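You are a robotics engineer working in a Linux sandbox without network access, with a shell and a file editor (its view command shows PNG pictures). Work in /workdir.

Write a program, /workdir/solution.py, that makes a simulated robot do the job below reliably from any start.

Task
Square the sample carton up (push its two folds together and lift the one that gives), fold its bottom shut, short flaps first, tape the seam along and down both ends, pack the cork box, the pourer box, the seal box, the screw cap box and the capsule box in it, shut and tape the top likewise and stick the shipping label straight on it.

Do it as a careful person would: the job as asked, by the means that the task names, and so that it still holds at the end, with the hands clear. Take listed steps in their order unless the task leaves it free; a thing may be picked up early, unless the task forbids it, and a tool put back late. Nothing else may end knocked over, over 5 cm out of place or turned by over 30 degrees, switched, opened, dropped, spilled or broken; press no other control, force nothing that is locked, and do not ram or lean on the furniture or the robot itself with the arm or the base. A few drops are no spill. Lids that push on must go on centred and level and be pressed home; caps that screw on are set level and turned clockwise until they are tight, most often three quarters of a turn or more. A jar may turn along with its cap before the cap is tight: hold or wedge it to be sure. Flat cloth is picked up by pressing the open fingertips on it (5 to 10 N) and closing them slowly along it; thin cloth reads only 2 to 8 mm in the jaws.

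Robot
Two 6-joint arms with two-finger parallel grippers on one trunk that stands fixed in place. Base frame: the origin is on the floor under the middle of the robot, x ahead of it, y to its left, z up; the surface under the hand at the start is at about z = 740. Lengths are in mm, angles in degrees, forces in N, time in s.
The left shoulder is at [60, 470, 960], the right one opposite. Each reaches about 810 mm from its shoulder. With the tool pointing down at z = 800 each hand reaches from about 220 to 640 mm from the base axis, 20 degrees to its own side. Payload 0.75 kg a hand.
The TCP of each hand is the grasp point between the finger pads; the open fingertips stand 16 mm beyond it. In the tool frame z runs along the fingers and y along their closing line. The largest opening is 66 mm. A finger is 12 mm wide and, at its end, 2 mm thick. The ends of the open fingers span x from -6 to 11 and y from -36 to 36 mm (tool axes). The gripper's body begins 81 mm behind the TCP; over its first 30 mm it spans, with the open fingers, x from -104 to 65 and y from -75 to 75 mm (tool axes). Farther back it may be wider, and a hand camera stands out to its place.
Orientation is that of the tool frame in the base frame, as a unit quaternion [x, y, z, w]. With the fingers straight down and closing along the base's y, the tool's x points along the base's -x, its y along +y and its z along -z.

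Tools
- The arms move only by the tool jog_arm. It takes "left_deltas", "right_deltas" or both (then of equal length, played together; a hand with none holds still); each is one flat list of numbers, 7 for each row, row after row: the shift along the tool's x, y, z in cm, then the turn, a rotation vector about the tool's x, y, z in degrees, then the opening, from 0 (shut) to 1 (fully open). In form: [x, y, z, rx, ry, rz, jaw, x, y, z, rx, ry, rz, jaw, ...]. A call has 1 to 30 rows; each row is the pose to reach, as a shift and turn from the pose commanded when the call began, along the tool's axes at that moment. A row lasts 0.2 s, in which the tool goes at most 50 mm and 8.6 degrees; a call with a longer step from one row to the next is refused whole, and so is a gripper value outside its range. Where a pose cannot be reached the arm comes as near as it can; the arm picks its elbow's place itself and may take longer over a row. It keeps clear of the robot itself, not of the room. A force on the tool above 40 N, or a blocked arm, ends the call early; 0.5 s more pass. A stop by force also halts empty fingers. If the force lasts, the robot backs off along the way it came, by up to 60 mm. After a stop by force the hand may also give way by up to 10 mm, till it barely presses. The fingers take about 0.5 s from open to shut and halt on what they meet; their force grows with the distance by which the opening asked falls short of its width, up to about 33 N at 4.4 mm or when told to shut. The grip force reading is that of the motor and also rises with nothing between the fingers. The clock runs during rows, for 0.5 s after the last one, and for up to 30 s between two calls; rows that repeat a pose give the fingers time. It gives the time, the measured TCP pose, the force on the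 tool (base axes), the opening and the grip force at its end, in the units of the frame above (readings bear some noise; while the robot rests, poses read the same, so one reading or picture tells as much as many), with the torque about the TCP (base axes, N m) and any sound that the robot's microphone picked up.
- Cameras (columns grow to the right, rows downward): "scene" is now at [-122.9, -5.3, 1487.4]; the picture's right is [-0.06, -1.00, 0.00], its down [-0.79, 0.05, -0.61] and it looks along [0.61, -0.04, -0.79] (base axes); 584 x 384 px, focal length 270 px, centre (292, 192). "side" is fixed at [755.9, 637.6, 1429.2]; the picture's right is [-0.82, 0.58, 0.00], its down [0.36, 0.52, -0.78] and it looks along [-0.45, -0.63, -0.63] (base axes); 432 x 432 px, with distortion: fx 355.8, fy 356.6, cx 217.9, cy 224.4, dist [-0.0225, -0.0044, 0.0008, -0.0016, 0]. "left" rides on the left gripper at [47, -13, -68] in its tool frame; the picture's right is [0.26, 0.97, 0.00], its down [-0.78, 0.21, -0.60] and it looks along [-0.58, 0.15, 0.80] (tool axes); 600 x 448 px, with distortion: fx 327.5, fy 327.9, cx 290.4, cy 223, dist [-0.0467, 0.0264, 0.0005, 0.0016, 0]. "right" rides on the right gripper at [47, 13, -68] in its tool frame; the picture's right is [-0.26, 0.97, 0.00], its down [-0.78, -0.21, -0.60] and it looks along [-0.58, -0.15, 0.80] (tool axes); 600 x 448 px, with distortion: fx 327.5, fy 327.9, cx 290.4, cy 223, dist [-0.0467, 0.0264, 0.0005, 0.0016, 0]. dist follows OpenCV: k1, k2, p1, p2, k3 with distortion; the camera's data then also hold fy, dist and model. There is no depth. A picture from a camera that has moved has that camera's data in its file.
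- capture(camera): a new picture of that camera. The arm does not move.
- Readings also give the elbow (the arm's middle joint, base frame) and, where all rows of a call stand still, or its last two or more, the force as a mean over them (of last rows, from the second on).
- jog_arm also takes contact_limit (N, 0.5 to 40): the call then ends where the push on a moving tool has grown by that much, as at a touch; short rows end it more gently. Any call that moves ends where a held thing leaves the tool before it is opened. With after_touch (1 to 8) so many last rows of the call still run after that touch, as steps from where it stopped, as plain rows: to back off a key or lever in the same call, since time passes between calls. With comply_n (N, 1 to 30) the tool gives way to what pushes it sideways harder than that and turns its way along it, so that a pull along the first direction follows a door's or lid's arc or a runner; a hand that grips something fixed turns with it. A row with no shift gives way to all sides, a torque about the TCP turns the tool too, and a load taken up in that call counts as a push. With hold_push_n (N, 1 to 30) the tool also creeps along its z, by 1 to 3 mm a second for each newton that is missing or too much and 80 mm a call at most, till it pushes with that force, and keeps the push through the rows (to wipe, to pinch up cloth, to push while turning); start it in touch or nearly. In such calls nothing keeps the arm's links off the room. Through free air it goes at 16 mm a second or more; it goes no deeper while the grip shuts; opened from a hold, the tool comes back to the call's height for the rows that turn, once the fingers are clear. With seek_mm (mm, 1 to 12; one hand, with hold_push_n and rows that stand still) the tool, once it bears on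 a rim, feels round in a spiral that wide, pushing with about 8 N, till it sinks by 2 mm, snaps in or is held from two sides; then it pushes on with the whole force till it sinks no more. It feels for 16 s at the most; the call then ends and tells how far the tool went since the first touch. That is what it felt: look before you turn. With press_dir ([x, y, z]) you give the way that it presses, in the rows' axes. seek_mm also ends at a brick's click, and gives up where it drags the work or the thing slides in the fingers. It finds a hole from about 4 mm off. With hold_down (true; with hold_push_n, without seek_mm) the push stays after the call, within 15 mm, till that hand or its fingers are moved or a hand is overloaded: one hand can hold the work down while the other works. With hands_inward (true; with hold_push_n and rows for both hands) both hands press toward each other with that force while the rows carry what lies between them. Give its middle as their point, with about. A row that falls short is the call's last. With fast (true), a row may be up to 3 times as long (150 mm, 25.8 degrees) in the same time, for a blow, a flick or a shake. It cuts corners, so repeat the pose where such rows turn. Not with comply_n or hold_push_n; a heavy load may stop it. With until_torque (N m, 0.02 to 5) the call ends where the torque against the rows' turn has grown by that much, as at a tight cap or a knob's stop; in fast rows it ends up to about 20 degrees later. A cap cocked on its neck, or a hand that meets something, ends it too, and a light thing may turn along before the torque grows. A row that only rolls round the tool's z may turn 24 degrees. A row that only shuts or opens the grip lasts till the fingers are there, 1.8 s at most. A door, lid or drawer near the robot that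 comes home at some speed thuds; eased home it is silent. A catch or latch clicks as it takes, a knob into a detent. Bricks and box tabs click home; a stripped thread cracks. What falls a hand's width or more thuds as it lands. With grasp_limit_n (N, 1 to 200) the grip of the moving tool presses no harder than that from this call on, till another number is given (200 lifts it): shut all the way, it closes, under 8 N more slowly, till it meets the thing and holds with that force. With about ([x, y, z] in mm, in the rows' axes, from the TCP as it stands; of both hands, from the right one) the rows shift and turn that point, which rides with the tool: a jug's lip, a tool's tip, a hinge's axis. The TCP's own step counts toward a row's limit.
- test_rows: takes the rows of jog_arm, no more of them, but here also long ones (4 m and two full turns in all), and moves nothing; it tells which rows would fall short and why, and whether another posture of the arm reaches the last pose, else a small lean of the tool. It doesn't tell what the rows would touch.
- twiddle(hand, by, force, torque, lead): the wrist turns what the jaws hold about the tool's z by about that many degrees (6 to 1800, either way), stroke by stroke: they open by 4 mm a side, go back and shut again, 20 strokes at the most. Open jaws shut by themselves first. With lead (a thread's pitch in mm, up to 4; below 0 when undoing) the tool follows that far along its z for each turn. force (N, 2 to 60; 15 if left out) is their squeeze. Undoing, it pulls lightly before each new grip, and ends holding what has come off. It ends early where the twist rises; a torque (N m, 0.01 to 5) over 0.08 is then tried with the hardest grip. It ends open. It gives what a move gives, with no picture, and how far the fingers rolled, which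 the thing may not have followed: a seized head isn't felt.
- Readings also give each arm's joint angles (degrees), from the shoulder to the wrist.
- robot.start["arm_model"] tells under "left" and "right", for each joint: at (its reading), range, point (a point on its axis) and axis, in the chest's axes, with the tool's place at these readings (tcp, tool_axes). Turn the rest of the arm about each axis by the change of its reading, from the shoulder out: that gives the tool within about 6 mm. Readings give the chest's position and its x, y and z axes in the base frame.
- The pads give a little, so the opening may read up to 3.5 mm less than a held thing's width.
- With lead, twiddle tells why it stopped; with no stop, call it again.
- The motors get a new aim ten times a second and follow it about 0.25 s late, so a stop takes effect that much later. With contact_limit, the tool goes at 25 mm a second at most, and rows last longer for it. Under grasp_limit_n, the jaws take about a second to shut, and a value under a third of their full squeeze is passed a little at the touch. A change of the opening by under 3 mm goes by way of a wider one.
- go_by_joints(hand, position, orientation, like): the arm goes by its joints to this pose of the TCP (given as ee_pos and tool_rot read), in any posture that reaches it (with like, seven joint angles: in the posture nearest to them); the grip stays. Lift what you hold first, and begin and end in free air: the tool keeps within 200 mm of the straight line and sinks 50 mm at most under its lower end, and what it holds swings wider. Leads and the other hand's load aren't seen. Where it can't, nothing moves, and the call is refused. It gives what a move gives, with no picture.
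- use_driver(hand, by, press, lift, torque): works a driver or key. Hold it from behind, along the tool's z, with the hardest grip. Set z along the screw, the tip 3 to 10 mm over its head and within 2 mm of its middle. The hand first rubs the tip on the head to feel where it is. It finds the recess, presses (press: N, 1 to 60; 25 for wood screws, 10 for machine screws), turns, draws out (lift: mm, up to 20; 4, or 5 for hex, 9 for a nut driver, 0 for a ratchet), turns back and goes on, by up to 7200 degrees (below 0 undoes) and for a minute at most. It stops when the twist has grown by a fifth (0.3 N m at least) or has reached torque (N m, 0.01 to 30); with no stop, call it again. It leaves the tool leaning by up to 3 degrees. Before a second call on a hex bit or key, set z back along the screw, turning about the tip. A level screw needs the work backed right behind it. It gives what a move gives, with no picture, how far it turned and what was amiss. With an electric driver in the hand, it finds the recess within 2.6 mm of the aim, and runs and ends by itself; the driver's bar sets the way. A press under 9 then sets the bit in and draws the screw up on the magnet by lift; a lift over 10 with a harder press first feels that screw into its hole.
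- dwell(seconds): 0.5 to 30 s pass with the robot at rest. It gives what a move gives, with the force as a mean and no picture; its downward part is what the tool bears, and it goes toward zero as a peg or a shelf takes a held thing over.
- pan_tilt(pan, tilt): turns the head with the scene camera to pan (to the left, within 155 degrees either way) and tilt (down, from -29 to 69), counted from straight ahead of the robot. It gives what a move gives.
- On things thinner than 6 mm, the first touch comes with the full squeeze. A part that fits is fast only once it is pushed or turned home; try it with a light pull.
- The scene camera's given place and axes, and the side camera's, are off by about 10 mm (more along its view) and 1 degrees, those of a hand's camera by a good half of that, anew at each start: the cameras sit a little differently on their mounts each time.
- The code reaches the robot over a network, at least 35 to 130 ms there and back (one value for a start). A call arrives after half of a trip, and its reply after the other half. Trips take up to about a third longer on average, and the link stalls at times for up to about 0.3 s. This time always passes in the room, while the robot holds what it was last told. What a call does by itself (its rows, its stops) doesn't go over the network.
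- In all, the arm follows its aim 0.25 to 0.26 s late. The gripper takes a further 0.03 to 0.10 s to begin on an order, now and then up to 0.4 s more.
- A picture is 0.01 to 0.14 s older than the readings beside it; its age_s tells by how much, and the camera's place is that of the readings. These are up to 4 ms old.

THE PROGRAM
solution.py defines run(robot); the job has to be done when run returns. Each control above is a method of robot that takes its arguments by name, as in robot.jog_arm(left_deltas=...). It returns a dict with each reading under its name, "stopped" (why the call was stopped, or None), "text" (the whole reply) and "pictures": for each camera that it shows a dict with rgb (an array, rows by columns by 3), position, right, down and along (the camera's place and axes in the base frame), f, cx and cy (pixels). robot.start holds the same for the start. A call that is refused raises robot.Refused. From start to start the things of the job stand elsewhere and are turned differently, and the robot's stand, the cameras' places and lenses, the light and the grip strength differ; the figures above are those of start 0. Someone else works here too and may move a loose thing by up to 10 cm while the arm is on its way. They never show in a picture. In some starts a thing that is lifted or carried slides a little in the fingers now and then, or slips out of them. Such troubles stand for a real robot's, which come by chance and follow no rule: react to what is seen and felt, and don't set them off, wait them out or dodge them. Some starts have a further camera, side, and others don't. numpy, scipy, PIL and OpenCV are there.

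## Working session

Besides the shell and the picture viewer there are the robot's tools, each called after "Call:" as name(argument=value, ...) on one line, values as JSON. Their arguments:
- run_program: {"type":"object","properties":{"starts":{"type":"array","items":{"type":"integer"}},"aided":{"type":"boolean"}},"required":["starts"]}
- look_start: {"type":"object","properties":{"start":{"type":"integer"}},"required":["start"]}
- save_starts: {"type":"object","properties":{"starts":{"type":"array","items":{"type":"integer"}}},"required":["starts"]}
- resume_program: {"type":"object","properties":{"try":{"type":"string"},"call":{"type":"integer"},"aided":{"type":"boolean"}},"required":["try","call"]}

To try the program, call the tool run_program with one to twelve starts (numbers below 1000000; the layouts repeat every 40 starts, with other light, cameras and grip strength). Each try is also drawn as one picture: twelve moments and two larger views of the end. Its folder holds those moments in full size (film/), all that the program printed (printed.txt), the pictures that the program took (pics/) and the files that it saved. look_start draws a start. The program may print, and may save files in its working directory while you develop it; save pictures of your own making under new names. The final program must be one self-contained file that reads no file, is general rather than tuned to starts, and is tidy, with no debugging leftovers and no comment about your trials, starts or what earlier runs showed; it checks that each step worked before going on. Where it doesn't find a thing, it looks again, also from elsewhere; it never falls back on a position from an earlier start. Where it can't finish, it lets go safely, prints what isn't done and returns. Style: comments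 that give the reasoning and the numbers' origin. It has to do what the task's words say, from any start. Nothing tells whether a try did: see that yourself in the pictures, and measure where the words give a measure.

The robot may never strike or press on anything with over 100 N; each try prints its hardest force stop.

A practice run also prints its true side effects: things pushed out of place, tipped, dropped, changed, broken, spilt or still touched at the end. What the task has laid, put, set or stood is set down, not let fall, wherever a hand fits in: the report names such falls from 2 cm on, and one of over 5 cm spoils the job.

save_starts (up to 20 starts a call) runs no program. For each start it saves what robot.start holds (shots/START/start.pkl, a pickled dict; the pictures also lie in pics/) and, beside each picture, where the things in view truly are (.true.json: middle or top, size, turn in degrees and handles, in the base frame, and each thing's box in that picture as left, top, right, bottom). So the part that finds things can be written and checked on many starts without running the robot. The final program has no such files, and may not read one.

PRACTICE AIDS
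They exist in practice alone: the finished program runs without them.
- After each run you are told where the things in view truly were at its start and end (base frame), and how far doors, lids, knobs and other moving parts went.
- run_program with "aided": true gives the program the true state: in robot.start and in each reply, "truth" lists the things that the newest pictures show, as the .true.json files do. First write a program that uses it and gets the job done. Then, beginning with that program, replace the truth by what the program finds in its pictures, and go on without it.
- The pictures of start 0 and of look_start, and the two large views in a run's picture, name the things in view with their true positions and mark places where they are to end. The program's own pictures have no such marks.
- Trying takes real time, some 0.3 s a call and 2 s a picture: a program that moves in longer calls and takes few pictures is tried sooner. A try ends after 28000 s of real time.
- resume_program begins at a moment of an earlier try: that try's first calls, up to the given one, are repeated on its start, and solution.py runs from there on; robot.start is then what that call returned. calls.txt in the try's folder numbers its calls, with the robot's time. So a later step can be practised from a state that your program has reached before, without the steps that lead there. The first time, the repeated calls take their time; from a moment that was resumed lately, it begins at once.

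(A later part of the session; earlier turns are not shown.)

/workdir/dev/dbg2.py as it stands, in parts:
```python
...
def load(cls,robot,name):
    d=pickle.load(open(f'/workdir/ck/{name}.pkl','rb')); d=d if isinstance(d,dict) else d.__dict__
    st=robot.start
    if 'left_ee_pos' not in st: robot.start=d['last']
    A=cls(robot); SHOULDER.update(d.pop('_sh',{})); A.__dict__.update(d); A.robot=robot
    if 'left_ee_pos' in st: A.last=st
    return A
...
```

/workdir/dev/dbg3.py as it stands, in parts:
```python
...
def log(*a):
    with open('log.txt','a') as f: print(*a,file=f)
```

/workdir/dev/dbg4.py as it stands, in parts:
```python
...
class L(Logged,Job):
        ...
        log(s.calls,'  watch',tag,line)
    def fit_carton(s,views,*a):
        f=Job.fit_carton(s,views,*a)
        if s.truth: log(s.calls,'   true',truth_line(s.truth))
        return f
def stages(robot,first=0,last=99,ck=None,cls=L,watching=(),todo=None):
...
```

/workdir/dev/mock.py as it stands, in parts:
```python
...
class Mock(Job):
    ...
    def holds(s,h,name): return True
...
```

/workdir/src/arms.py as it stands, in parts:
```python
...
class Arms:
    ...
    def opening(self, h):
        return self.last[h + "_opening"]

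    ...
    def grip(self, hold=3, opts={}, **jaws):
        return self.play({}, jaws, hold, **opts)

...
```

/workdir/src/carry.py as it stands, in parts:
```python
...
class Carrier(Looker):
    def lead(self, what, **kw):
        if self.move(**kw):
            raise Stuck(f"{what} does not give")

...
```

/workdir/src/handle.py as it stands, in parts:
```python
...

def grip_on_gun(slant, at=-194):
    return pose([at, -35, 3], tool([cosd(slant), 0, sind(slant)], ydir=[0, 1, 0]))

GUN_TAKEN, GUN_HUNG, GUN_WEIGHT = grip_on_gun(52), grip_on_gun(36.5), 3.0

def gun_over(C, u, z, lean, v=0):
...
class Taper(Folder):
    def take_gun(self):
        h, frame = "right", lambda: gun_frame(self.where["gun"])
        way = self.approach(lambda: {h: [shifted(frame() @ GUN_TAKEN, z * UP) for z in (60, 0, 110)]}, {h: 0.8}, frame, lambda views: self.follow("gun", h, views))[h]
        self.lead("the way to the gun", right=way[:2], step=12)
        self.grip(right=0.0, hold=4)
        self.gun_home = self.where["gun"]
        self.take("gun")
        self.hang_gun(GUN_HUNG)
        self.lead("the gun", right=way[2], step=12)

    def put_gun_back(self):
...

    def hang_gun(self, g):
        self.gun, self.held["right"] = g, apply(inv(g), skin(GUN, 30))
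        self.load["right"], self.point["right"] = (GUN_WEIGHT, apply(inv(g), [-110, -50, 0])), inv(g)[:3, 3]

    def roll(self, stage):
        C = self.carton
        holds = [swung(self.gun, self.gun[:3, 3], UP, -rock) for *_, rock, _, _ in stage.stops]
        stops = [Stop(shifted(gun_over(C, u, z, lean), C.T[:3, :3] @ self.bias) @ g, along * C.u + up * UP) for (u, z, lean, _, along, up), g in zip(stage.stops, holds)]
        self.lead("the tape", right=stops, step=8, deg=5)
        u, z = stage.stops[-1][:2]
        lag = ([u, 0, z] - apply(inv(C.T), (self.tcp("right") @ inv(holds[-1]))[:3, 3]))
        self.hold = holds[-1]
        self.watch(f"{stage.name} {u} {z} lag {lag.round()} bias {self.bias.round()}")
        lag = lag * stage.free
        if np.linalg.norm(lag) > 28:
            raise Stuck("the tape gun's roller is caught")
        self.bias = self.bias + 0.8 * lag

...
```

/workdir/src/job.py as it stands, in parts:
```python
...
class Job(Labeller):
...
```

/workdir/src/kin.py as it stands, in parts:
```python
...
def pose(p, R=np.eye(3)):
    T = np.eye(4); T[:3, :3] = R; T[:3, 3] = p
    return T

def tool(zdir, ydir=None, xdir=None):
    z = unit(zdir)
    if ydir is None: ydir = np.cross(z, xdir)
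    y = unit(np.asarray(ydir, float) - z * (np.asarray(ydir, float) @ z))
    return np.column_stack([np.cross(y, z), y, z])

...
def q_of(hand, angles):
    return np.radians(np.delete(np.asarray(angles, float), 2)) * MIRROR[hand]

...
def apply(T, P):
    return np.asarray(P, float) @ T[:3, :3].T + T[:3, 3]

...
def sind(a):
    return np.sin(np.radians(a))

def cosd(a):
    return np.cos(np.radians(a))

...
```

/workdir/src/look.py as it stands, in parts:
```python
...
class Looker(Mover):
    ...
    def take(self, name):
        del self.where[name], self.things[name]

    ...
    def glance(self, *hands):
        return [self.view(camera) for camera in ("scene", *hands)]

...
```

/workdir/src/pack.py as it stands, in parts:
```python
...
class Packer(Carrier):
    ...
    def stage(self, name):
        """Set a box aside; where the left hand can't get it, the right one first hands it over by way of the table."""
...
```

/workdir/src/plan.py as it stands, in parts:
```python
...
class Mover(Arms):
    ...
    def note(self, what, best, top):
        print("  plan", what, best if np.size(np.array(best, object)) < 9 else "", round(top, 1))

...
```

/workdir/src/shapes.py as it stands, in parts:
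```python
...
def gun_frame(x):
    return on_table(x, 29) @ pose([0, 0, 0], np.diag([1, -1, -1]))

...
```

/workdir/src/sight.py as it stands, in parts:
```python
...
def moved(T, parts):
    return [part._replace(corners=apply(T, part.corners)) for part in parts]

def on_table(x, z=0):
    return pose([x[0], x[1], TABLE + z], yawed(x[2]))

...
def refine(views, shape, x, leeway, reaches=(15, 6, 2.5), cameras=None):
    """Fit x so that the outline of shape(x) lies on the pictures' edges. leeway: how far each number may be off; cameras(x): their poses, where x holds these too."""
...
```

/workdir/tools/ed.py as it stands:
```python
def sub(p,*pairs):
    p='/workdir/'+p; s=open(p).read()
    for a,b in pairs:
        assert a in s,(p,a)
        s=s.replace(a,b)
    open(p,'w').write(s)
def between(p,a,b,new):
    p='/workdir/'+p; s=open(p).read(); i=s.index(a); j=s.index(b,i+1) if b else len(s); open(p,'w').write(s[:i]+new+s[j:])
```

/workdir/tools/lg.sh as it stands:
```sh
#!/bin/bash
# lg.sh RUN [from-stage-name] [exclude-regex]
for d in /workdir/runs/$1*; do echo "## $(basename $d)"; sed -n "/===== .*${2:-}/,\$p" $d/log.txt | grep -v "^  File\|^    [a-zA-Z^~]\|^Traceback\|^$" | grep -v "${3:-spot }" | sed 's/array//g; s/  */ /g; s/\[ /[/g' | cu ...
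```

```bash
cd /workdir && W=200 tools/lg.sh 072 close_bottom | tail -n +12
```

```text
194 true c[363, -129, 876] yaw -88.1 tilt 0.1 th 87.0 [49, 50, 0, 0]
196 watch down lF[-2,7,1][-2,-2,-10] rF[0,0,-2][-2,-1,-6] c[364, -133, 876] yaw -87.9 tilt 0.1 th 88.0 [112, 96, 0, 0]
200 watch settled lF[0,0,-3][0,1,-3] rF[-1,-1,-2][0,0,-4] c[366, -133, 876] yaw -87.8 tilt 0.1 th 87.7 [100, 93, 0, 0]
202 watch clamped lF[0,-2,-4][1,2,-2] rF[-1,-1,-2][1,-1,-3] c[365, -132, 876] yaw -89.4 tilt 0.0 th 89.1 [87, 86, 0, 0]
204 watch turned lF[-1,-3,-5][5,3,2] rF[-5,-4,-2][2,2,1] c[367, -130, 877] yaw -89.6 tilt 0.6 th 90.6 [93, 89, 47, 49]
206 watch opened lF[-1,-3,-6][6,3,3] rF[-1,-1,-4][5,3,12] c[369, -131, 877] yaw -88.7 tilt 0.8 th 88.9 [88, 86, 49, 22]
208 watch 50 lF[1,-1,-5][-3,0,3] rF[-2,2,-2][4,-5,-1] c[354, -139, 877] yaw -91.9 tilt 0.5 th 89.3 [88, 87, 50, 36]
210 watch 90 lF[1,-2,-5][0,1,1] rF[-2,2,-9][5,-6,-2] c[356, -138, 876] yaw -92.4 tilt 0.1 th 89.2 [90, 90, 50, 90]
212 watch opened lF[0,-6,-6][6,1,16] rF[-2,2,-9][5,-6,-2] c[356, -138, 876] yaw -92.4 tilt 0.0 th 89.2 [90, 90, 26, 90]
214 watch 50 lF[3,-3,-3][-2,1,3] rF[-1,2,-9][5,-6,-2] c[356, -138, 876] yaw -92.4 tilt 0.1 th 89.2 [90, 90, 49, 90]
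216 watch 90 lF[1,0,-10][-5,-1,0] rF[-2,2,-9][5,-6,-2] c[356, -138, 876] yaw -92.5 tilt 0.1 th 89.2 [90, 90, 90, 90]
218 watch off lF[2,-1,-10][-5,-1,0] rF[0,-1,1][-1,1,-3] c[356, -138, 876] yaw -92.4 tilt 0.1 th 89.1 [90, 90, 90, 90]
222 v26 carton [355.3 -135.9 -93. -0.6 87. 87.2 48.9 51.6] 70.6
222 true c[358, -138, 876] yaw -92.9 tilt 0.0 th 89.4 [88, 88, 50, 52]
222 ===== 6 shift t 355.2 cpu 6
222 v26 carry the carton (0, (50, 50, 50)) 17.3
222 v26 carry the carton (0, (35, 35, 35)) 22.1
229 v29 carton [356.6 -140.6 -92.1 1.2 87. 87. 50.5 49.9] 73.1
229 true c[358, -138, 876] yaw -92.9 tilt 0.0 th 89.4 [88, 88, 50, 52]
231 watch carrying lF[-1,-7,-1][4,0,5] rF[-1,7,2][2,-1,-1] c[359, -142, 877] yaw -91.4 tilt 0.2 th 89.9 [87, 87, 50, 51]
233 watch carrying lF[5,-4,-1][-3,-5,8] rF[-4,8,0][0,-7,-2] c[375, -198, 884] yaw -46.7 tilt 2.3 th 89.9 [87, 87, 50, 51]
235 watch carrying lF[5,-3,-1][-4,-7,9] rF[-4,8,0][0,-7,-2] c[374, -198, 877] yaw -46.8 tilt 0.1 th 89.9 [87, 87, 50, 51]
237 watch carrying lF[-1,1,0][1,-1,1] rF[1,0,1][-1,0,-2] c[374, -194, 876] yaw -46.1 tilt 0.1 th 89.9 [87, 87, 50, 51]
240 v36 carton [373. -195.8 -46.6 0.3 87. 87. 49. 49.6] 70.7
240 true c[374, -194, 876] yaw -46.1 tilt 0.1 th 89.9 [87, 87, 50, 51]
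240 ===== 7 press_shut t 377.7 cpu 9
246 v38 carton [373.2 -194.6 -46.5 -0. 87.9 87. 49.2 51.1] 84.5
246 true c[374, -194, 876] yaw -46.1 tilt 0.1 th 89.9 [87, 87, 50, 51]
247 force {'left': [1.0, -8.1, 29.3]}
248 watch pressed lF[1,-2,-10][-1,1,-2] rF[0,0,1][0,-1,-2] c[373, -196, 876] yaw -46.2 tilt 0.0 th 89.9 [90, 90, 90, 90]
248 ===== 8 seal t 393.1 cpu 10
251 v41 carton [371.3 -196.3 -46.3 0.1 90.2 90. 90.4 92.3] 95.1
251 true c[373, -196, 876] yaw -46.1 tilt 0.1 th 89.8 [90, 90, 90, 90]
261 watch near 152 -55 lag [-1. 1. 1.] bias [0. 0. 0.] lF[1,-2,-10][-1,2,-2] rF[0,0,0][-1,-1,-1] c[373, -196, 876] yaw -46.1 tilt 0.0 th 89.8 [90, 90, 90, 90]
263 watch wall 136 -40 lag [12. -1. -14.] bias [-1. 1. 1.] lF[1,-2,-10][-2,1,-2] rF[-3,6,-1][-8,7,13] c[373, -196, 876] yaw -46.1 tilt 0.0 th 89.8 [90, 90, 90, 90]
265 watch wall 136 -12 lag [14. 0. -4.] bias [-1. 0. -10.] lF[1,-2,-10][-2,1,-2] rF[-3,5,-1][-10,8,15] c[373, -196, 876] yaw -46.1 tilt 0.0 th 89.8 [90, 90, 90, 90]
267 watch over 108 24 lag [17. -3. 10.] bias [-1. 1. -14.] lF[1,-2,-10][-1,2,-2] rF[0,0,0][-9,13,4] c[373, -196, 876] yaw -46.1 tilt 0.0 th 89.8 [90, 90, 90, 90]
269 watch top 80 14 lag [2. 7. 12.] bias [13. -2. -5.] lF[1,-2,-10][-1,1,-2] rF[1,1,-6][-14,8,-6] c[373, -196, 876] yaw -46.1 tilt 0.0 th 89.8 [90, 90, 90, 90]
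271 watch top 40 14 lag [-4. 6. 18.] bias [15. 4. -5.] lF[1,-2,-10][-1,1,-2] rF[0,1,-4][-14,1,-12] c[373, -196, 876] yaw -46.1 tilt 0.0 th 89.8 [90, 90, 90, 90]
273 watch top -15 14 lag [-0. 2. 19.] bias [11. 8. -5.] lF[1,-2,-10][-1,1,-2] rF[0,0,-3][-14,1,-13] c[373, -196, 876] yaw -46.1 tilt 0.0 th 89.8 [90, 90, 90, 90]
274 v50 steady the carton (-70, -60, 35, 180) 17.9
280 watch top -65 14 lag [0. 5. 27.] bias [11. 9. -5.] lF[0,-3,-11][4,3,1] rF[0,1,-1][-18,-2,-21] c[373, -196, 876] yaw -45.7 tilt 0.0 th 88.8 [90, 90, 55, 90]
282 watch top -112 14 lag [8. -1. 29.] bias [11. 14. -5.] lF[0,-3,-11][4,3,1] rF[-1,-1,1][-22,6,-23] c[374, -195, 876] yaw -45.7 tilt 0.1 th 88.8 [90, 90, 53, 90]
284 watch round -146 -10 lag [-17. -13. 11.] bias [17. 12. -5.] lF[0,-3,-11][4,3,1] rF[-1,0,0][0,1,-6] c[374, -195, 876] yaw -45.7 tilt 0.1 th 88.8 [90, 90, 53, 90]
286 watch wall -136 -35 lag [-31. 3. -16.] bias [4. 2. 4.] lF[1,-2,-11][1,2,1] rF[2,0,-3][15,-22,13] c[372, -197, 876] yaw -45.7 tilt 0.1 th 88.8 [90, 90, 53, 90]
288 watch wall -136 -62 lag [-32. 0. 8.] bias [4. 4. -9.] lF[1,-3,-11][2,2,1] rF[-1,0,1][16,-24,2] c[368, -201, 876] yaw -45.7 tilt 0.1 th 88.8 [90, 90, 53, 90]
290 watch cut -230 -30 lag [-4. -7. 3.] bias [4. 4. -3.] lF[1,-3,-11][2,3,1] rF[-1,0,0][2,1,0] c[368, -201, 876] yaw -45.7 tilt 0.0 th 88.8 [90, 90, 53, 90]
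302 v61 carton [368.1 -201.4 -45.4 1.9 90. 90. 90.1 90.4] 78.1
302 true c[370, -200, 876] yaw -45.4 tilt 0.0 th 88.8 [88, 88, 53, 52]
302 ===== 9 turn_over t 502.1 cpu 15
302 v61 carry the carton (0, (50, 50, 50)) 17.5
302 v61 carry the carton (0, (35, 35, 35)) 21.7
308 v64 carton [368.6 -201.9 -45.4 1.5 90. 90. 94.3 93.3] 59.8
308 true c[370, -200, 876] yaw -45.5 tilt 0.1 th 88.8 [88, 88, 53, 52]
310 watch carrying lF[6,-6,-2][-1,-3,7] rF[-5,7,0][1,-4,-2] c[371, -203, 876] yaw -46.2 tilt 0.1 th 88.8 [88, 88, 53, 52]
312 watch carrying lF[0,-8,-2][4,-1,7] rF[-2,7,1][3,-2,0] c[361, -132, 883] yaw -88.4 tilt 3.1 th 88.8 [88, 88, 53, 52]
314 watch carrying lF[0,-8,-3][4,-1,8] rF[-1,8,0][3,-2,0] c[361, -132, 877] yaw -88.6 tilt 0.3 th 88.8 [88, 88, 53, 52]
316 watch carrying lF[1,-1,-1][-1,1,1] rF[-1,-2,2][0,1,-1] c[360, -131, 877] yaw -88.7 tilt 0.1 th 88.8 [88, 88, 53, 52]
319 v71 carton [358.2 -132.4 -87.7 0.5 90. 90. 89.9 91.3] 72.7
319 true c[360, -131, 877] yaw -88.7 tilt 0.1 th 88.8 [88, 88, 53, 52]
319 v71 carry the carton (180, (25, 0, -38)) 16.0
319 v71 carry the carton (180, (25, 0, -38)) 32.5
326 v74 carton [361.2 -132.3 -87.8 1.9 90. 90. 90. 90.2] 75.7
326 true c[360, -131, 877] yaw -88.7 tilt 0.1 th 88.8 [88, 88, 53, 52]
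328 watch carrying lF[0,-7,-1][2,0,3] rF[0,9,0][2,-3,-1] c[362, -134, 877] yaw -88.3 tilt 0.1 th 89.9 [87, 87, 52, 52]
331 watch carrying lF[0,-5,-1][4,-3,6] rF[-2,11,-4][6,-4,5] c[353, -48, 822] yaw -74.8 tilt 3.7 th 89.8 [0, 0, 0, 0]
333 watch carrying lF[1,-7,-2][5,-3,7] rF[-1,12,-5][5,-4,6] c[353, -48, 796] yaw -75.5 tilt 2.4 th 89.6 [0, 0, 0, 0]
335 watch carrying lF[0,1,1][-2,-1,-1] rF[0,1,-1][1,-1,1] c[303, -62, 831] yaw -78.4 tilt 31.8 th 89.7 [0, 0, 0, 0]
338 v81 carton [295.5 -72. -81.6 -0.4 -3.7 -1.3 2.1 0.7] 16.9
338 true c[303, -62, 831] yaw -78.4 tilt 31.8 th 89.7 [0, 0, 0, 0]
341 v83 carton [295.5 -71.3 -80.3 -1.4 0.1 -0.2 2. -0.6] 20.0
341 true c[303, -62, 831] yaw -78.4 tilt 31.8 th 89.7 [0, 0, 0, 0]
344 v85 carton [290.8 -60.8 -77. 1. 0.4 -1.7 0. 14.3] 21.9
344 true c[303, -62, 831] yaw -78.4 tilt 31.9 th 89.7 [0, 0, 0, 0]
 ~~~~~~~~~~~~~~~^^
arms.Stuck: the carton is not standing as it should
```

```bash
cd /workdir; cat runs/072_start10/ck.txt; grep -n "gun" runs/072_start10/log.txt | head; cat runs/072_start10/calls.txt | sed -n 250,305p | tr '\n' ';'; python - <<'E'
import pickle,glob,numpy as np,cv2
fs=sorted(glob.glob('/workdir/runs/072_start10/view_*.pkl'))
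ims=[]
for f in fs[40:60]:
    d=pickle.load(open(f,'rb')); g=[t for t in d['truth'] if 'gun' in t['name']]
    print(f[-7:-4],d['n'],d['cam'],d['last']['right_opening'],d['last']['right_gripper_force'],g and (g[0]['centre'],g[0]['yaw'],g[0].get('tilt')),d['where'].get('gun'))
    if f[-7:-4] in ('044','046','047','049','051','052','054','055'): ims.append(cv2.resize(d['pic']['rgb'][60:330,170:470,::-1],None,fx=1.6,fy=1.6,interpolation=cv2.INTER_CUBIC))
cv2.imwrite('/workdir/tmp/a.png',np.vstack([np.hstack(ims[:4]),np.hstack(ims[4:])]))
E
```

```text
072_start10_s5 call 222 t 355.2
072_start10_s6 call 240 t 377.7
072_start10_s7 call 248 t 393.1
072_start10_s8 call 302 t 502.1
44:255 v43 spot gun [ 641. -634.    4.] 82.2
59:298 v58 spot gun [ 647. -629.    7.] 86.4
250 393.2 s capture;251 396.8 s jog_arm;252 396.8 s capture;253 396.9 s capture;254 403.8 s jog_arm;255 409.2 s jog_arm;256 409.2 s capture;257 409.4 s capture;258 411.2 s jog_arm;259 413.0 s jog_arm;260 415.6 s jog_arm;261 421.1 s jog_arm;262 422.2 s jog_arm;263 422.3 s capture;264 424.3 s jog_arm;265 424.4 s capture;266 425.6 s jog_arm;267 425.6 s capture;268 431.5 s jog_arm;269 431.6 s capture;270 433.6 s jog_arm;271 433.6 s capture;272 435.2 s jog_arm;273 435.3 s capture;274 437.6 s jog_arm;275 437.7 s capture;276 439.9 s jog_arm;277 446.8 s jog_arm;278 453.4 s jog_arm;279 456.7 s jog_arm;280 458.5 s jog_arm;281 461.2 s jog_arm;282 461.3 s capture;283 464.1 s jog_arm;284 464.1 s capture;285 470.0 s jog_arm;286 470.0 s capture;287 472.2 s jog_arm;288 472.3 s capture;289 474.1 s jog_arm;290 474.2 s capture;291 479.0 s jog_arm;292 479.1 s capture;293 487.3 s jog_arm;294 493.0 s jog_arm;295 494.3 s jog_arm;296 496.3 s jog_arm;297 497.6 s jog_arm;298 499.0 s jog_arm;299 499.0 s capture;300 499.1 s capture;301 502.1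 s jog_arm;302 502.1 s capture;303 502.2 s capture;304 502.4 s capture;305 510.1 s jog_arm;Traceback (most recent call last):
  File "<stdin>", line 5, in <module>
ModuleNotFoundError: No module named 'body'
```

View /workdir/tmp/a.png

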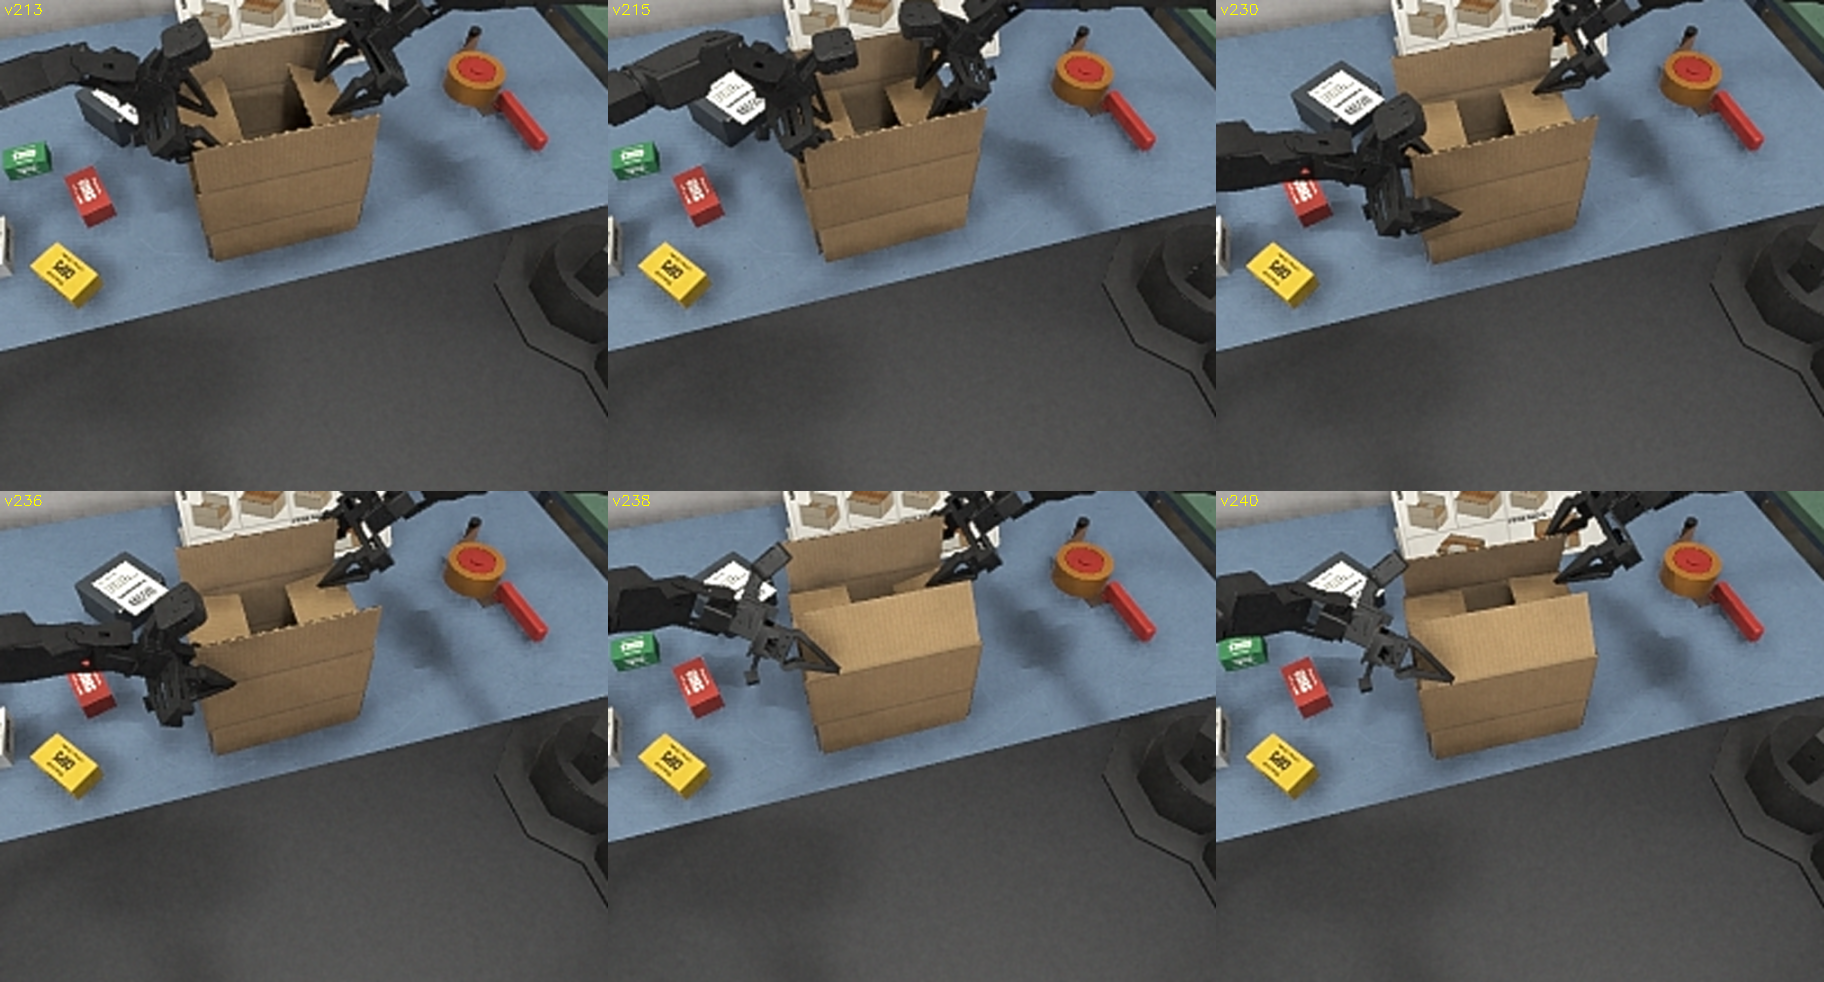

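```bash
cd /workdir && cat dev/off.py; cat > tmp/g1.py <<'E'
import sys; sys.path[:0]=['/workdir/src','/workdir/dev']
from job import *
import pickle,glob
np.set_printoptions(precision=1,suppress=True,linewidth=220,legacy='1.25')
run,a,b=sys.argv[1],int(sys.argv[2]),int(sys.argv[3])
fs=sorted(glob.glob(f'/workdir/runs/{run}/view_*.pkl'))
ims=[]
for f in fs[a:b]:
    d=pickle.load(open(f,'rb')); g=[t for t in d['truth'] if 'gun' in t['name']]; SHOULDER.update(d['sh'])
    T=fk('right',q_of('right',d['last']['right_joint angles'])+d['offset']['right'])
    print(f[-7:-4],d['n'],d['cam'],d['last']['right_opening'],g and (g[0]['centre'],g[0]['yaw'],g[0].get('tilt'),'in gun frame',apply(GUN_HUNG@inv(T),g[0]['centre'])-[-142,-52,0]),d['where'].get('gun'))
    if f[-7:-4] in sys.argv[4:]: ims.append(cv2.resize(d['pic']['rgb'][30:300,170:470,::-1],None,fx=1.6,fy=1.6,interpolation=cv2.INTER_CUBIC))
if ims: cv2.imwrite('/workdir/tmp/a.png',np.vstack([np.hstack(ims[:len(ims)//2]),np.hstack(ims[len(ims)//2:])]))
E
python tmp/g1.py 072_start10 40 60 044 046 047 049 051 052 054 055
```

```text
"""offline replay of logged views"""
import sys; sys.path[:0]=['/workdir/src','/workdir/tools','/workdir/dev']
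from look import *
import look, pickle, glob, time
np.set_printoptions(precision=2,suppress=True,linewidth=200)
PAL=np.array([(255,0,255),(0,0,0),(110,110,110),(120,150,200),(255,255,255),(190,150,100),(255,128,0),(255,0,0),(255,255,0),(0,200,0),(0,0,255)],np.uint8)
def logs(run): return [pickle.load(open(f,'rb')) for f in sorted(glob.glob(f'/workdir/runs/{run}/view_*.pkl'))]
class Fake:
    def __init__(s,L): s.L=L; s.start={**L[0]['last'],'pictures':{}}
def looker(L,cls=None):
    cls=cls or Looker
    A=cls.__new__(cls); Mover.__init__(A,Fake(L)); A.casts={}; A.where={}; A.carton=None; A.askew=np.eye(4); A.mount=dict(L[0]['mount']); SHOULDER.update(RATED_SHOULDER); return A
def replay(A,l,own=False):
    if own: A.offset=dict(l['offset']); SHOULDER.update(l['sh']); A.mount=dict(l['mount']); A.askew=l['askew']; A.casts=dict(l["casts"]); A.where=dict(l.get("where",{})); A.things=dict(l.get("things",{})); A.carton=l.get("carton")
    A.last=l['last']; A.call=lambda *a,**k:{'pictures':{l['cam']:l['pic']}}
    for h in HANDS: A.goal[h]=A.joints(h)
    return A.view(l['cam'])
def truths(L): return {t['name']:t for l in L for t in (l['truth'] or [])}
def draw(v,shapes,s=1,kinds=True,reach=None):
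    im=v.rgb.astype(np.uint8)
    im=cv2.resize(np.hstack([im,PAL[v.kind]]) if kinds else im,None,fx=s,fy=s,interpolation=cv2.INTER_NEAREST)
    dot=lambda p,c:cv2.circle(im,tuple(np.round(np.clip((p+0.5)*s-0.5,-1e4,1e4)).astype(int).tolist()),1,c,-1)
    for parts in shapes:
        W,n,o=v.outline(parts)
        for p in v.project(W@np.vstack([p.corners for p in parts])): dot(p,(0,255,0))
        if reach:
            for p in v.edges(parts,reach)[2]: dot(p,(255,0,0))
    return np.ascontiguousarray(im[...,::-1])
def sheet(ims,cols,out='/workdir/tmp/a.png'):
    h=max(i.shape[0] for i in ims); w=max(i.shape[1] for i in ims); M=np.zeros((-(-len(ims)//cols)*h,cols*w,3),np.uint8)
    for k,i in enumerate(ims): M[k//cols*h:k//cols*h+i.shape[0],k%cols*w:k%cols*w+i.shape[1]]=i
    cv2.imwrite(out,M)
040 250 right 16.0 [] [ 639.2 -634.4    3.6]
041 251 scene 16.0 [] [ 639.2 -634.4    3.6]
042 254 scene 52.9 ([497.0, -590.0, 769.0], 4.0, 0, 'in gun frame', array([16.1, -1.6, 42.2])) [ 639.2 -634.4    3.6]
043 255 right 52.9 ([497.0, -590.0, 769.0], 4.0, 0, 'in gun frame', array([16.1, -1.6, 42.2])) [ 639.2 -634.4    3.6]
044 261 scene 21.6 ([559.0, -417.0, 936.0], 155.0, 79, 'in gun frame', array([ -0.1,   0.2, -15.9])) None
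045 263 scene 23.2 ([543.0, -401.0, 962.0], 162.0, 81, 'in gun frame', array([ -4.6,  -4.9, -19. ])) None
046 265 scene 23.2 ([542.0, -401.0, 979.0], 164.0, 81, 'in gun frame', array([ -5.7,  -4.8, -19.4])) None
047 267 scene 21.8 ([475.0, -326.0, 1071.0], 180.0, 77, 'in gun frame', array([ -0.2,  -0.8, -16.5])) None
048 269 scene 21.8 ([444.0, -308.0, 1071.0], -159.0, 71, 'in gun frame', array([ -2.3,   1. , -19.7])) None
049 271 scene 21.6 ([421.0, -282.0, 1069.0], -150.0, 65, 'in gun frame', array([ -5.2,   0.9, -22.8])) None
050 273 scene 21.6 ([384.0, -237.0, 1068.0], -149.0, 64, 'in gun frame', array([ -5.4,   0.1, -23. ])) None
051 280 scene 21.6 ([327.0, -184.0, 1073.0], -129.0, 56, 'in gun frame', array([-10.4,  -0.9, -27.9])) None
052 282 scene 21.6 ([275.0, -125.0, 1073.0], -118.0, 56, 'in gun frame', array([-10.6,  -1.8, -28.7])) None
053 284 scene 21.6 ([202.0, -42.0, 1031.0], -85.0, 73, 'in gun frame', array([ -9.9,  -2.5, -28.4])) None
054 286 scene 21.6 ([204.0, -56.0, 1029.0], -85.0, 73, 'in gun frame', array([-11.3,  -2.8, -29.2])) None
055 288 scene 21.6 ([206.0, -57.0, 982.0], -91.0, 72, 'in gun frame', array([-13.8,  -3.3, -31.1])) None
056 290 scene 21.6 ([179.0, -33.0, 1058.0], -107.0, 57, 'in gun frame', array([-15.1,  -2.2, -31.5])) None
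057 297 scene 46.8 ([501.0, -594.0, 769.0], 7.0, 0, 'in gun frame', array([19. ,  2.2, 41.1])) [ 641.  -633.8    4. ]
058 298 right 46.8 ([501.0, -594.0, 769.0], 7.0, 0, 'in gun frame', array([19. ,  2.2, 41.1])) [ 641.  -633.8    4. ]
059 300 scene 46.8 ([501.0, -594.0, 769.0], 7.0, 0, 'in gun frame', array([18.4,  0.5, 42.5])) [ 647.1 -628.6    7.5]
```

View /workdir/tmp/a.png

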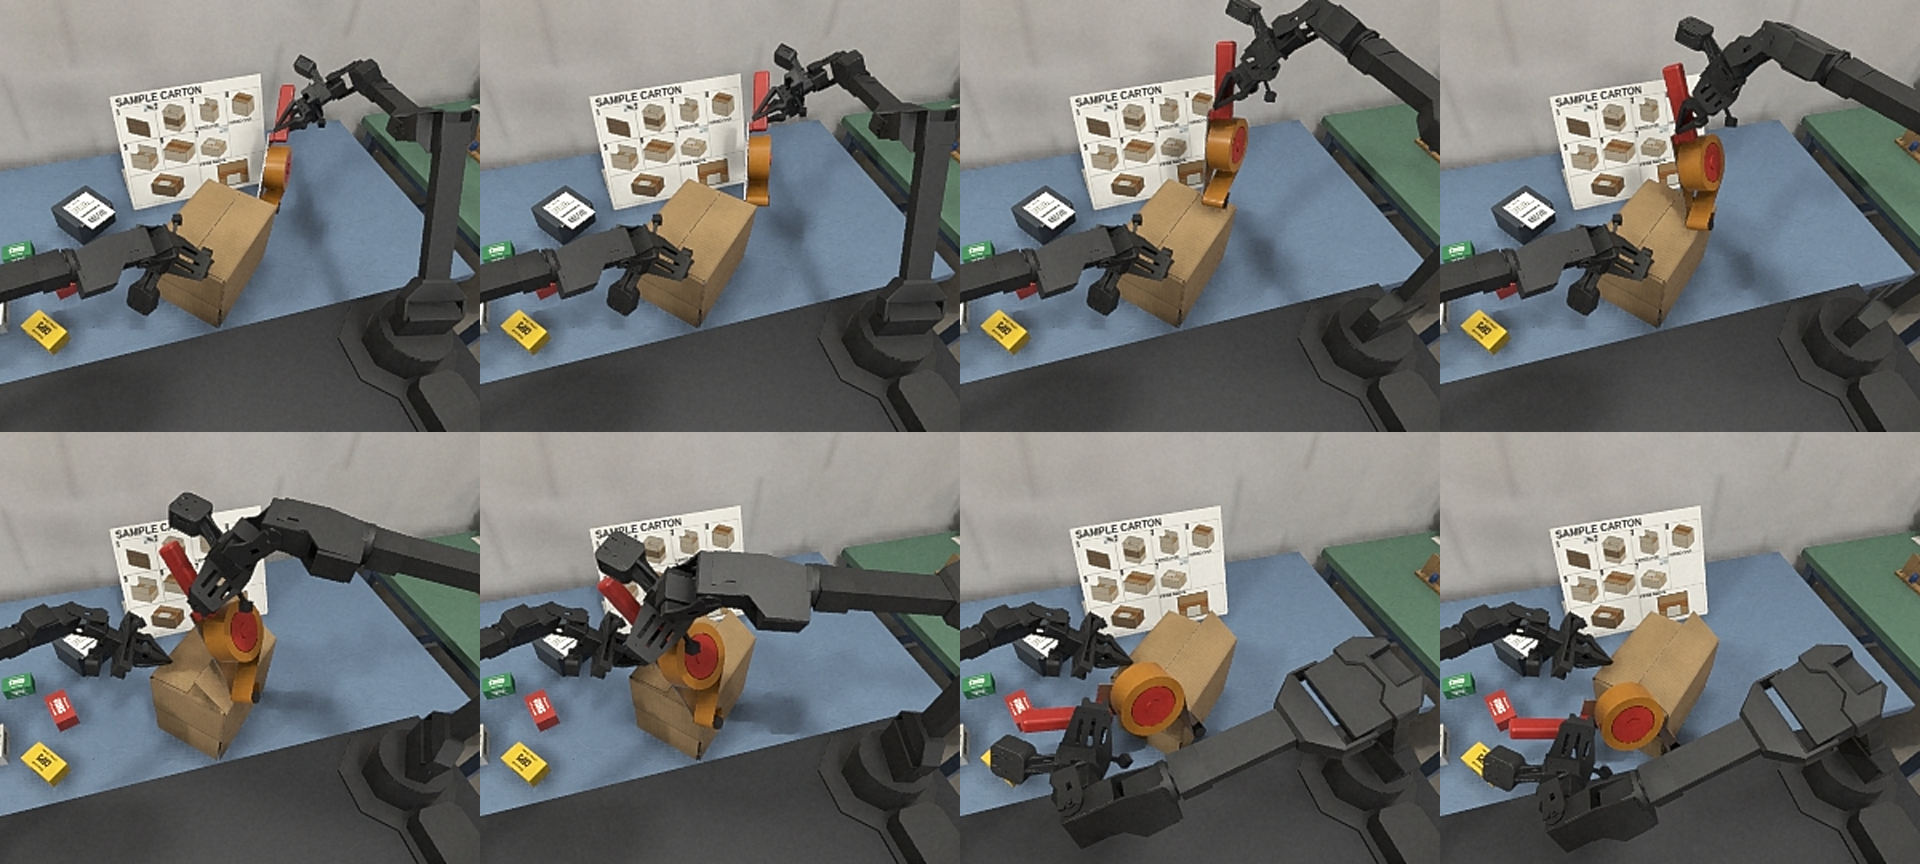

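```bash
cd /workdir && cat src/sight.py
```

```text
from body import *
import copy
import cv2
from collections import namedtuple
from itertools import product
from scipy.ndimage import map_coordinates
from scipy.optimize import least_squares

# Each colour as (log red/green, log blue/green), counted from the table's blue: that cancels the light and the camera's cast.
TINTS = (("table", 0, 0), ("table", -0.03, 0.07), ("white", 0.1, -0.14), ("white", 0.16, -0.2), ("card", 0.35, -0.49), ("card", 0.3, -0.4),
         ("tape", 0.55, -0.75), ("tape", 0.55, -1.0), ("red", 0.8, -0.2), ("red", 1.15, -0.25), ("yellow", 0.13, -0.8), ("yellow", 0.28, -1.1),
         ("green", -0.42, -0.45), ("blue", -0.22, 0.36))
KINDS = ("hidden", "dark", "grey", "table", "white", "card", "tape", "red", "yellow", "green", "blue")

Part = namedtuple("Part", "colours corners loose", defaults=((),))
Fit = namedtuple("Fit", "x support spread")

def corners(*ranges):
    return np.array(list(product(*ranges)), float)

def cuboid(size):
    return corners(*[(-s / 2, s / 2) for s in size])

def moved(T, parts):
    return [part._replace(corners=apply(T, part.corners)) for part in parts]

def on_table(x, z=0):
    return pose([x[0], x[1], TABLE + z], yawed(x[2]))

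class View:
    """A picture with its camera's pose and each pixel's kind. `blockers` are clusters of points on the robot, which hide what is behind them."""
    def __init__(self, picture, T, blockers, casts, camera):
        self.T, self.camera = T, camera
        self.focus, self.centre = np.array([picture["f"], picture.get("fy", picture["f"])]), np.array([picture["cx"], picture["cy"]])
        self.dist = picture.get("dist", (0, 0, 0, 0, 0))
        self.rgb = cv2.GaussianBlur(np.asarray(picture["rgb"], np.float32), (0, 0), 0.7)
        log = np.log(self.rgb + 4)
        tint, light = log[..., [0, 2]] - log[..., [1]], log[..., 1]
        px = self.pixels(np.stack(np.meshgrid(np.arange(270, 620, 6.0), np.arange(-750, 360, 6.0), TABLE), -1).reshape(-1, 3))
        t, l = (m[px[1], px[0]] for m in (tint, light))
        blue = px[2] & (np.abs(t[:, 1] - t[:, 0] - 0.3) < 0.22) & (l > 4.2)
        if camera not in casts and blue.sum() > 300:
            casts[camera] = np.median(t[blue], 0), np.median(l[blue])
        cast, level = casts.get(camera, ((-0.11, 0.12), 4.9))
        tint, self.light = tint - cast, log.max(2) - level - 0.12
        nearest = np.argmin([(tint[..., 0] - a) ** 2 + (tint[..., 1] - b) ** 2 for _, a, b in TINTS], 0)
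        self.kind = np.array([KINDS.index(name) for name, *_ in TINTS], np.uint8)[nearest]
        self.kind[self.shows("white") & (self.light < -0.05)] = KINDS.index("grey")
        self.kind[(self.light < -1.35) | self.shows("grey", "table") & (self.light < -0.7)] = KINDS.index("dark")
        self.kind = self.behind(blockers, self.shows("dark", "grey")).kind

    def shows(self, *kinds):
        return np.isin(self.kind, [KINDS.index(kind) for kind in kinds])

    def behind(self, clusters, where=True):
        """The same view with all that these clusters of points cover marked as hidden."""
        view, mask = copy.copy(self), np.zeros_like(self.kind)
        for P in clusters:
            P = P[(P - self.T[:3, 3]) @ self.T[:3, 2] > 8]
            if len(P) > 2:
                cv2.fillConvexPoly(mask, cv2.convexHull(np.clip(self.project(P), -9e3, 9e3).astype(np.int32)), 1)
        view.kind = self.kind * ~((mask > 0) & where)
        return view

    def scale(self, P):
        """Pixels per millimetre at these points."""
        return self.focus[0] / np.linalg.norm(P.mean(0) - self.T[:3, 3])

    def project(self, P, T=None):
        T = self.T if T is None else T
        c = (P - T[:3, 3]) @ T[:3, :3]
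        x, y = (c[..., i] / np.maximum(c[..., 2], 1) for i in (0, 1))
        r, (k1, k2, p1, p2, k3) = np.minimum(x * x + y * y, 2), self.dist
        g = 1 + r * (k1 + r * (k2 + r * k3))
        return np.stack([x * g + 2 * p1 * x * y + p2 * (r + 2 * np.minimum(x * x, 2)), y * g + p1 * (r + 2 * np.minimum(y * y, 2)) + 2 * p2 * x * y], -1) * self.focus + self.centre

    def within(self, px):
        col, row = np.moveaxis(np.round(np.clip(px, -1e4, 1e4)).astype(int), -1, 0)
        inside = (col >= 0) & (row >= 0) & (col < self.rgb.shape[1]) & (row < self.rgb.shape[0])
        return col * inside, row * inside, inside

    def pixels(self, P):
        col, row, inside = self.within(self.project(P))
        return col, row, inside & ((P - self.T[:3, 3]) @ self.T[:3, 2] > 10)

    def kinds_at(self, P):
        col, row, inside = self.pixels(P)
        return self.kind[row, col] * inside

    def share(self, P, *kinds):
        """Of these points, how many are in sight, and what part of those shows one of the kinds."""
        found = self.kinds_at(P)
        seen = np.count_nonzero(found)
        return seen, np.isin(found, [KINDS.index(kind) for kind in kinds]).sum() / max(seen, 1)

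    def outline(self, parts):
        """Places along the parts' joint outline, as weights on their stacked corners, with the outward normal in the picture and the part's number."""
        V = np.vstack([part.corners for part in parts])
        c = (V - self.T[:3, 3]) @ self.T[:3, :3]
        if c[:, 2].min() < 10:
            return np.zeros((0, len(V))), np.zeros((0, 2)), np.zeros(0, int)
        flat, first = c[:, :2] / c[:, 2:] * self.focus, np.cumsum([0] + [len(part.corners) for part in parts])
        rings = [a + cv2.convexHull(flat[a:b].astype(np.float32), returnPoints=False)[:, 0] for a, b in zip(first, first[1:])]
        sides = []
        for ring in rings:
            along = flat[np.roll(ring, -1)] - flat[ring]
            sides.append(along[:, ::-1] * [1, -1] / (np.linalg.norm(along, axis=1, keepdims=True) + 1e-9))
        weights, normals, owners = [np.zeros((0, len(V)))], [], []
        for k, (ring, outward) in enumerate(zip(rings, sides)):
            for i, j, normal in zip(ring, np.roll(ring, -1), outward):
                if i - first[k] in parts[k].loose or j - first[k] in parts[k].loose:
                    continue
                n = int(min(np.linalg.norm(flat[i] - flat[j]), np.linalg.norm(V[i] - V[j])) / 3.5 + 0.5)
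                W = np.zeros((n, len(V)))
                W[:, j] = (np.arange(n) + 0.5) / max(n, 1)
                W[:, i] = 1 - W[:, j]
                p = (W @ c)[:, :2] / (W @ c)[:, 2:] * self.focus + 0.05 * normal
                covered = [((p[:, None] - flat[other]) * s).sum(2).max(1) < 0 for other, s in zip(rings, sides)]
                W = W[~np.any(covered, 0)]
                weights.append(W)
                normals += [normal] * len(W)
                owners += [k] * len(W)
        return np.vstack(weights), np.reshape(normals, (-1, 2)), np.array(owners, int)

    def edges(self, parts, reach):
        """Look across the expected outline, `reach` mm either way, for the nearest place where the part's colour ends."""
        W, normals, owners = self.outline(parts)
        V = np.vstack([part.corners for part in parts])
        expected, reach = self.project(W @ V), int(np.clip(reach * self.scale(V), 3, 70))
        steps = np.arange(-reach - 4, reach + 5)
        col, row, inside = self.within(expected[:, None] + steps[:, None] * normals[:, None])
        kind = self.kind[row, col] * inside
        own = np.array([[name in part.colours for name in KINDS] for part in parts])[owners[:, None], kind]
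        other, at = ~own & (kind > 0), np.arange(3, len(steps) - 4)
        ends = own[:, at] & own[:, at - 1] & own[:, at - 2] & ~own[:, at + 1] & other[:, at + 2] & other[:, at + 3] & (kind[:, at + 4] > 0)
        in_sight = (kind[:, reach + 1:reach + 9] > 0).all(1)
        found = ends.any(1)
        rough = steps[at[np.argmin(np.abs(steps[at] + 0.5) + 999 * ~ends, 1)]] + 0.5
        # The edge lies where the colour is halfway from the inner to the outer one, which blur does not shift.
        fine = np.linspace(-3, 3, 13)
        line = expected[:, None] + (rough[:, None] + fine)[..., None] * normals[:, None]
        rgb = np.stack([map_coordinates(self.rgb[..., c], (line[..., 1], line[..., 0]), order=1, mode="nearest") for c in range(3)], -1)
        rgb -= 0.7 * rgb.mean(2, keepdims=True)
        step = rgb[:, :2].mean(1) - rgb[:, -2:].mean(1)
        level = np.einsum("ijk,ik->ij", rgb - rgb[:, -2:].mean(1, keepdims=True), step) / ((step ** 2).sum(1, keepdims=True) + 1e-6)
        at_edge = expected + (rough - 3.25 + 0.5 * np.clip(3 * level - 1, 0, 1).sum(1))[:, None] * normals
        return W[found], normals[found], at_edge[found], np.count_nonzero(in_sight | found)

def refine(views, shape, x, leeway, reaches=(15, 6, 2.5), cameras=None):
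    """Fit x so that the outline of shape(x) lies on the pictures' edges. leeway: how far each number may be off; cameras(x): their poses, where x holds these too."""
    x = first = np.array(x, float)
    stack = lambda x: np.vstack([part.corners for part in shape(x)])
    for reach in reaches:
        for view, T in zip(views, cameras(x) if cameras else ()):
            view.T = T
        found = [view.edges(shape(x), reach) for view in views]
        scale = np.concatenate([np.full(len(W), view.scale(stack(x))) for view, (W, *_) in zip(views, found)])

        def misfit(x):
            V, poses = stack(x), cameras(x) if cameras else [view.T for view in views]
            return np.concatenate([((view.project(W @ V, T) - px) * normals).sum(1) for view, T, (W, normals, px, _) in zip(views, poses, found)])

        # Neighbouring edge points err alike, so each counts as if it were 2.5 pixels uncertain.
        soft = np.maximum(reach * scale / 4, 1.0)
        tamed = lambda r: np.sign(r) * soft * np.sqrt(np.log1p((r / soft) ** 2)) / 2.5
        result = least_squares(lambda x: np.r_[tamed(misfit(x)), (x - first) / leeway], x, x_scale=leeway, max_nfev=12)
        x = result.x
    support = np.count_nonzero(np.abs(misfit(x)) < np.maximum(1.6, 1.5 * scale)) / max(sum(count for *_, count in found), 14)
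    return Fit(x, support, np.sqrt(np.diag(np.linalg.inv(result.jac.T @ result.jac))))

def candidates(views, parts, area, yaws, count):
    """Rough places (x, y, yaw) at which the thing's surface shows its own colour in most pictures, and the table's in none."""
    cell, (low, high) = 5.0, np.transpose(area)
    points = []
    for part in parts:
        V, rng = part.corners, np.random.default_rng(0)
        mix = np.vstack([np.eye(len(V)), rng.dirichlet(np.full(len(V), 1.2 / len(V)), 50)])
        P = V.mean(0) + 0.88 * (mix @ V - V.mean(0))
        levels = np.linspace(P[:, 2].min(), P[:, 2].max(), 2 + int(np.ptp(P[:, 2]) / 40))
        points += [(part.colours, levels[np.argmin(np.abs(levels - p[2]))], p[:2]) for p in P]
    pad = int(max(np.linalg.norm(p) for *_, p in points) / cell) + 2
    size = ((high - low) / cell).astype(int) + 1
    grid = low + cell * (np.moveaxis(np.indices(size + 2 * pad), 0, -1) - pad)
    maps = {}
    for colours, z in {point[:2] for point in points}:
        worth = np.array([1.0 if kind in colours else 0 if kind == "hidden" else -1.0 if kind == "table" else -0.25 for kind in KINDS], np.float32)
        maps[colours, z] = sum(worth[view.kinds_at(np.dstack([grid, np.full(grid.shape[:2], TABLE + z)]))] for view in views)
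    score = np.zeros((len(yaws), *size), np.float32)
    for k, yaw in enumerate(yaws):
        R = yawed(yaw)[:2, :2]
        for colours, z, p in points:
            i, j = np.round(R @ p / cell).astype(int) + pad
            score[k] += maps[colours, z][i:i + size[0], j:j + size[1]]
    for _ in range(count):
        k, i, j = np.unravel_index(score.argmax(), score.shape)
        if score[k, i, j] < 0.1 * len(points):
            return
        yield np.r_[low + cell * np.array([i, j]), yaws[k]]
        score[:, max(i - 7, 0):i + 8, max(j - 7, 0):j + 8] = -1

def find(views, parts, area, yaws, count=3, reaches=(18, 7, 2.5), around=()):
    """The best fit of a thing that stands on the table within this area, or None."""
    best = None
    for x in candidates(views, [*parts, *around], area, yaws, count):
        fit = refine(views, lambda x: moved(on_table(x), parts), x, np.array([15, 15, 15.0]), reaches)
        best = fit if best is None or fit.support > best.support else best
        if best.support > 0.7:
            break
    return best
```

```bash
cd /workdir && cat > tmp/p1.py <<'E'
import sys; sys.path.insert(0,'/workdir/tools')
from ed import *
sub('src/handle.py',('''def grip_on_gun(slant, at=-194):
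    return pose([at, -35, 3], tool([cosd(slant), 0, sind(slant)], ydir=[0, 1, 0]))

GUN_TAKEN, GUN_HUNG, GUN_WEIGHT = grip_on_gun(52), grip_on_gun(36.5), 3.0
''','''def grip_on_gun(slant, at=-194, deep=3):
    return pose([at, -34, deep], tool([cosd(slant), 0, sind(slant)], ydir=[0, 1, 0]))

HUNG = np.array([36.5, -194, 3])
GUN_TAKEN, GUN_HUNG, GUN_WEIGHT = grip_on_gun(50), grip_on_gun(*HUNG), 3.0
GUN_PARTS = moved(inv(gun_frame([0, 0, 0])) @ on_table([0, 0, 0]), THINGS["gun"].parts)
'''),
('''        self.grip(right=0.0, hold=4)
        self.gun_home = self.where["gun"]
        self.take("gun")
        self.hang_gun(GUN_HUNG)
        self.lead("the gun", right=way[2], step=12)
''','''        self.grip(right=0.0, hold=5, opts=dict(grasp_limit_n=13))
        self.gun_home = self.where["gun"]
        self.take("gun")
        self.hang_gun(HUNG)
        self.lead("the gun", right=way[2], step=10)
        self.sight_gun()
        self.grip(right=0.0, hold=3, opts=dict(grasp_limit_n=200))
        self.sight_gun()

    def sight_gun(self):
        views, T = self.glance("right"), self.tcp("right")
        fit = max((refine(views, lambda x: moved(T @ inv(grip_on_gun(*x)), GUN_PARTS), self.hung + [more, 0, 0], np.array([8, 8, 2.0])) for more in (0, 12)), key=lambda fit: fit.support)
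        self.note("gun in hand", fit.x.round(1), fit.support * 100)
        if fit.support > 0.5:
            self.hang_gun(fit.x)
'''),
('''    def hang_gun(self, g):
        self.gun, self.held''','''    def hang_gun(self, x):
        self.hung, g = x, grip_on_gun(*x)
        self.gun, self.held'''),
('''        self.hold = holds[-1]
''','''        if stage.name in ("near", "over", "top", "round", "cut"):
            self.sight_gun()
'''))
sub('dev/dbg4.py',('''    def fit_carton(''','''    def sight_gun(s):
        Job.sight_gun(s); g=[t for t in s.truth or [] if 'gun' in t['name']]
        if g: log(s.calls,'   true gun off',(apply(s.gun@inv(s.tcp('right')),g[0]['centre'])-[-142,-52,0]).round(1),'opening',s.opening('right'),s.last['right_gripper_force'])
    def fit_carton('''))
E
python tmp/p1.py; cat > solution.py <<'E'
import sys; sys.path.insert(0,'/workdir/dev')
from dbg4 import *
def run(robot):
    stages(robot,8,9,ck='072_start10_s7',watching=('seal','turn_over'))
E
```

```text
(no output)
```

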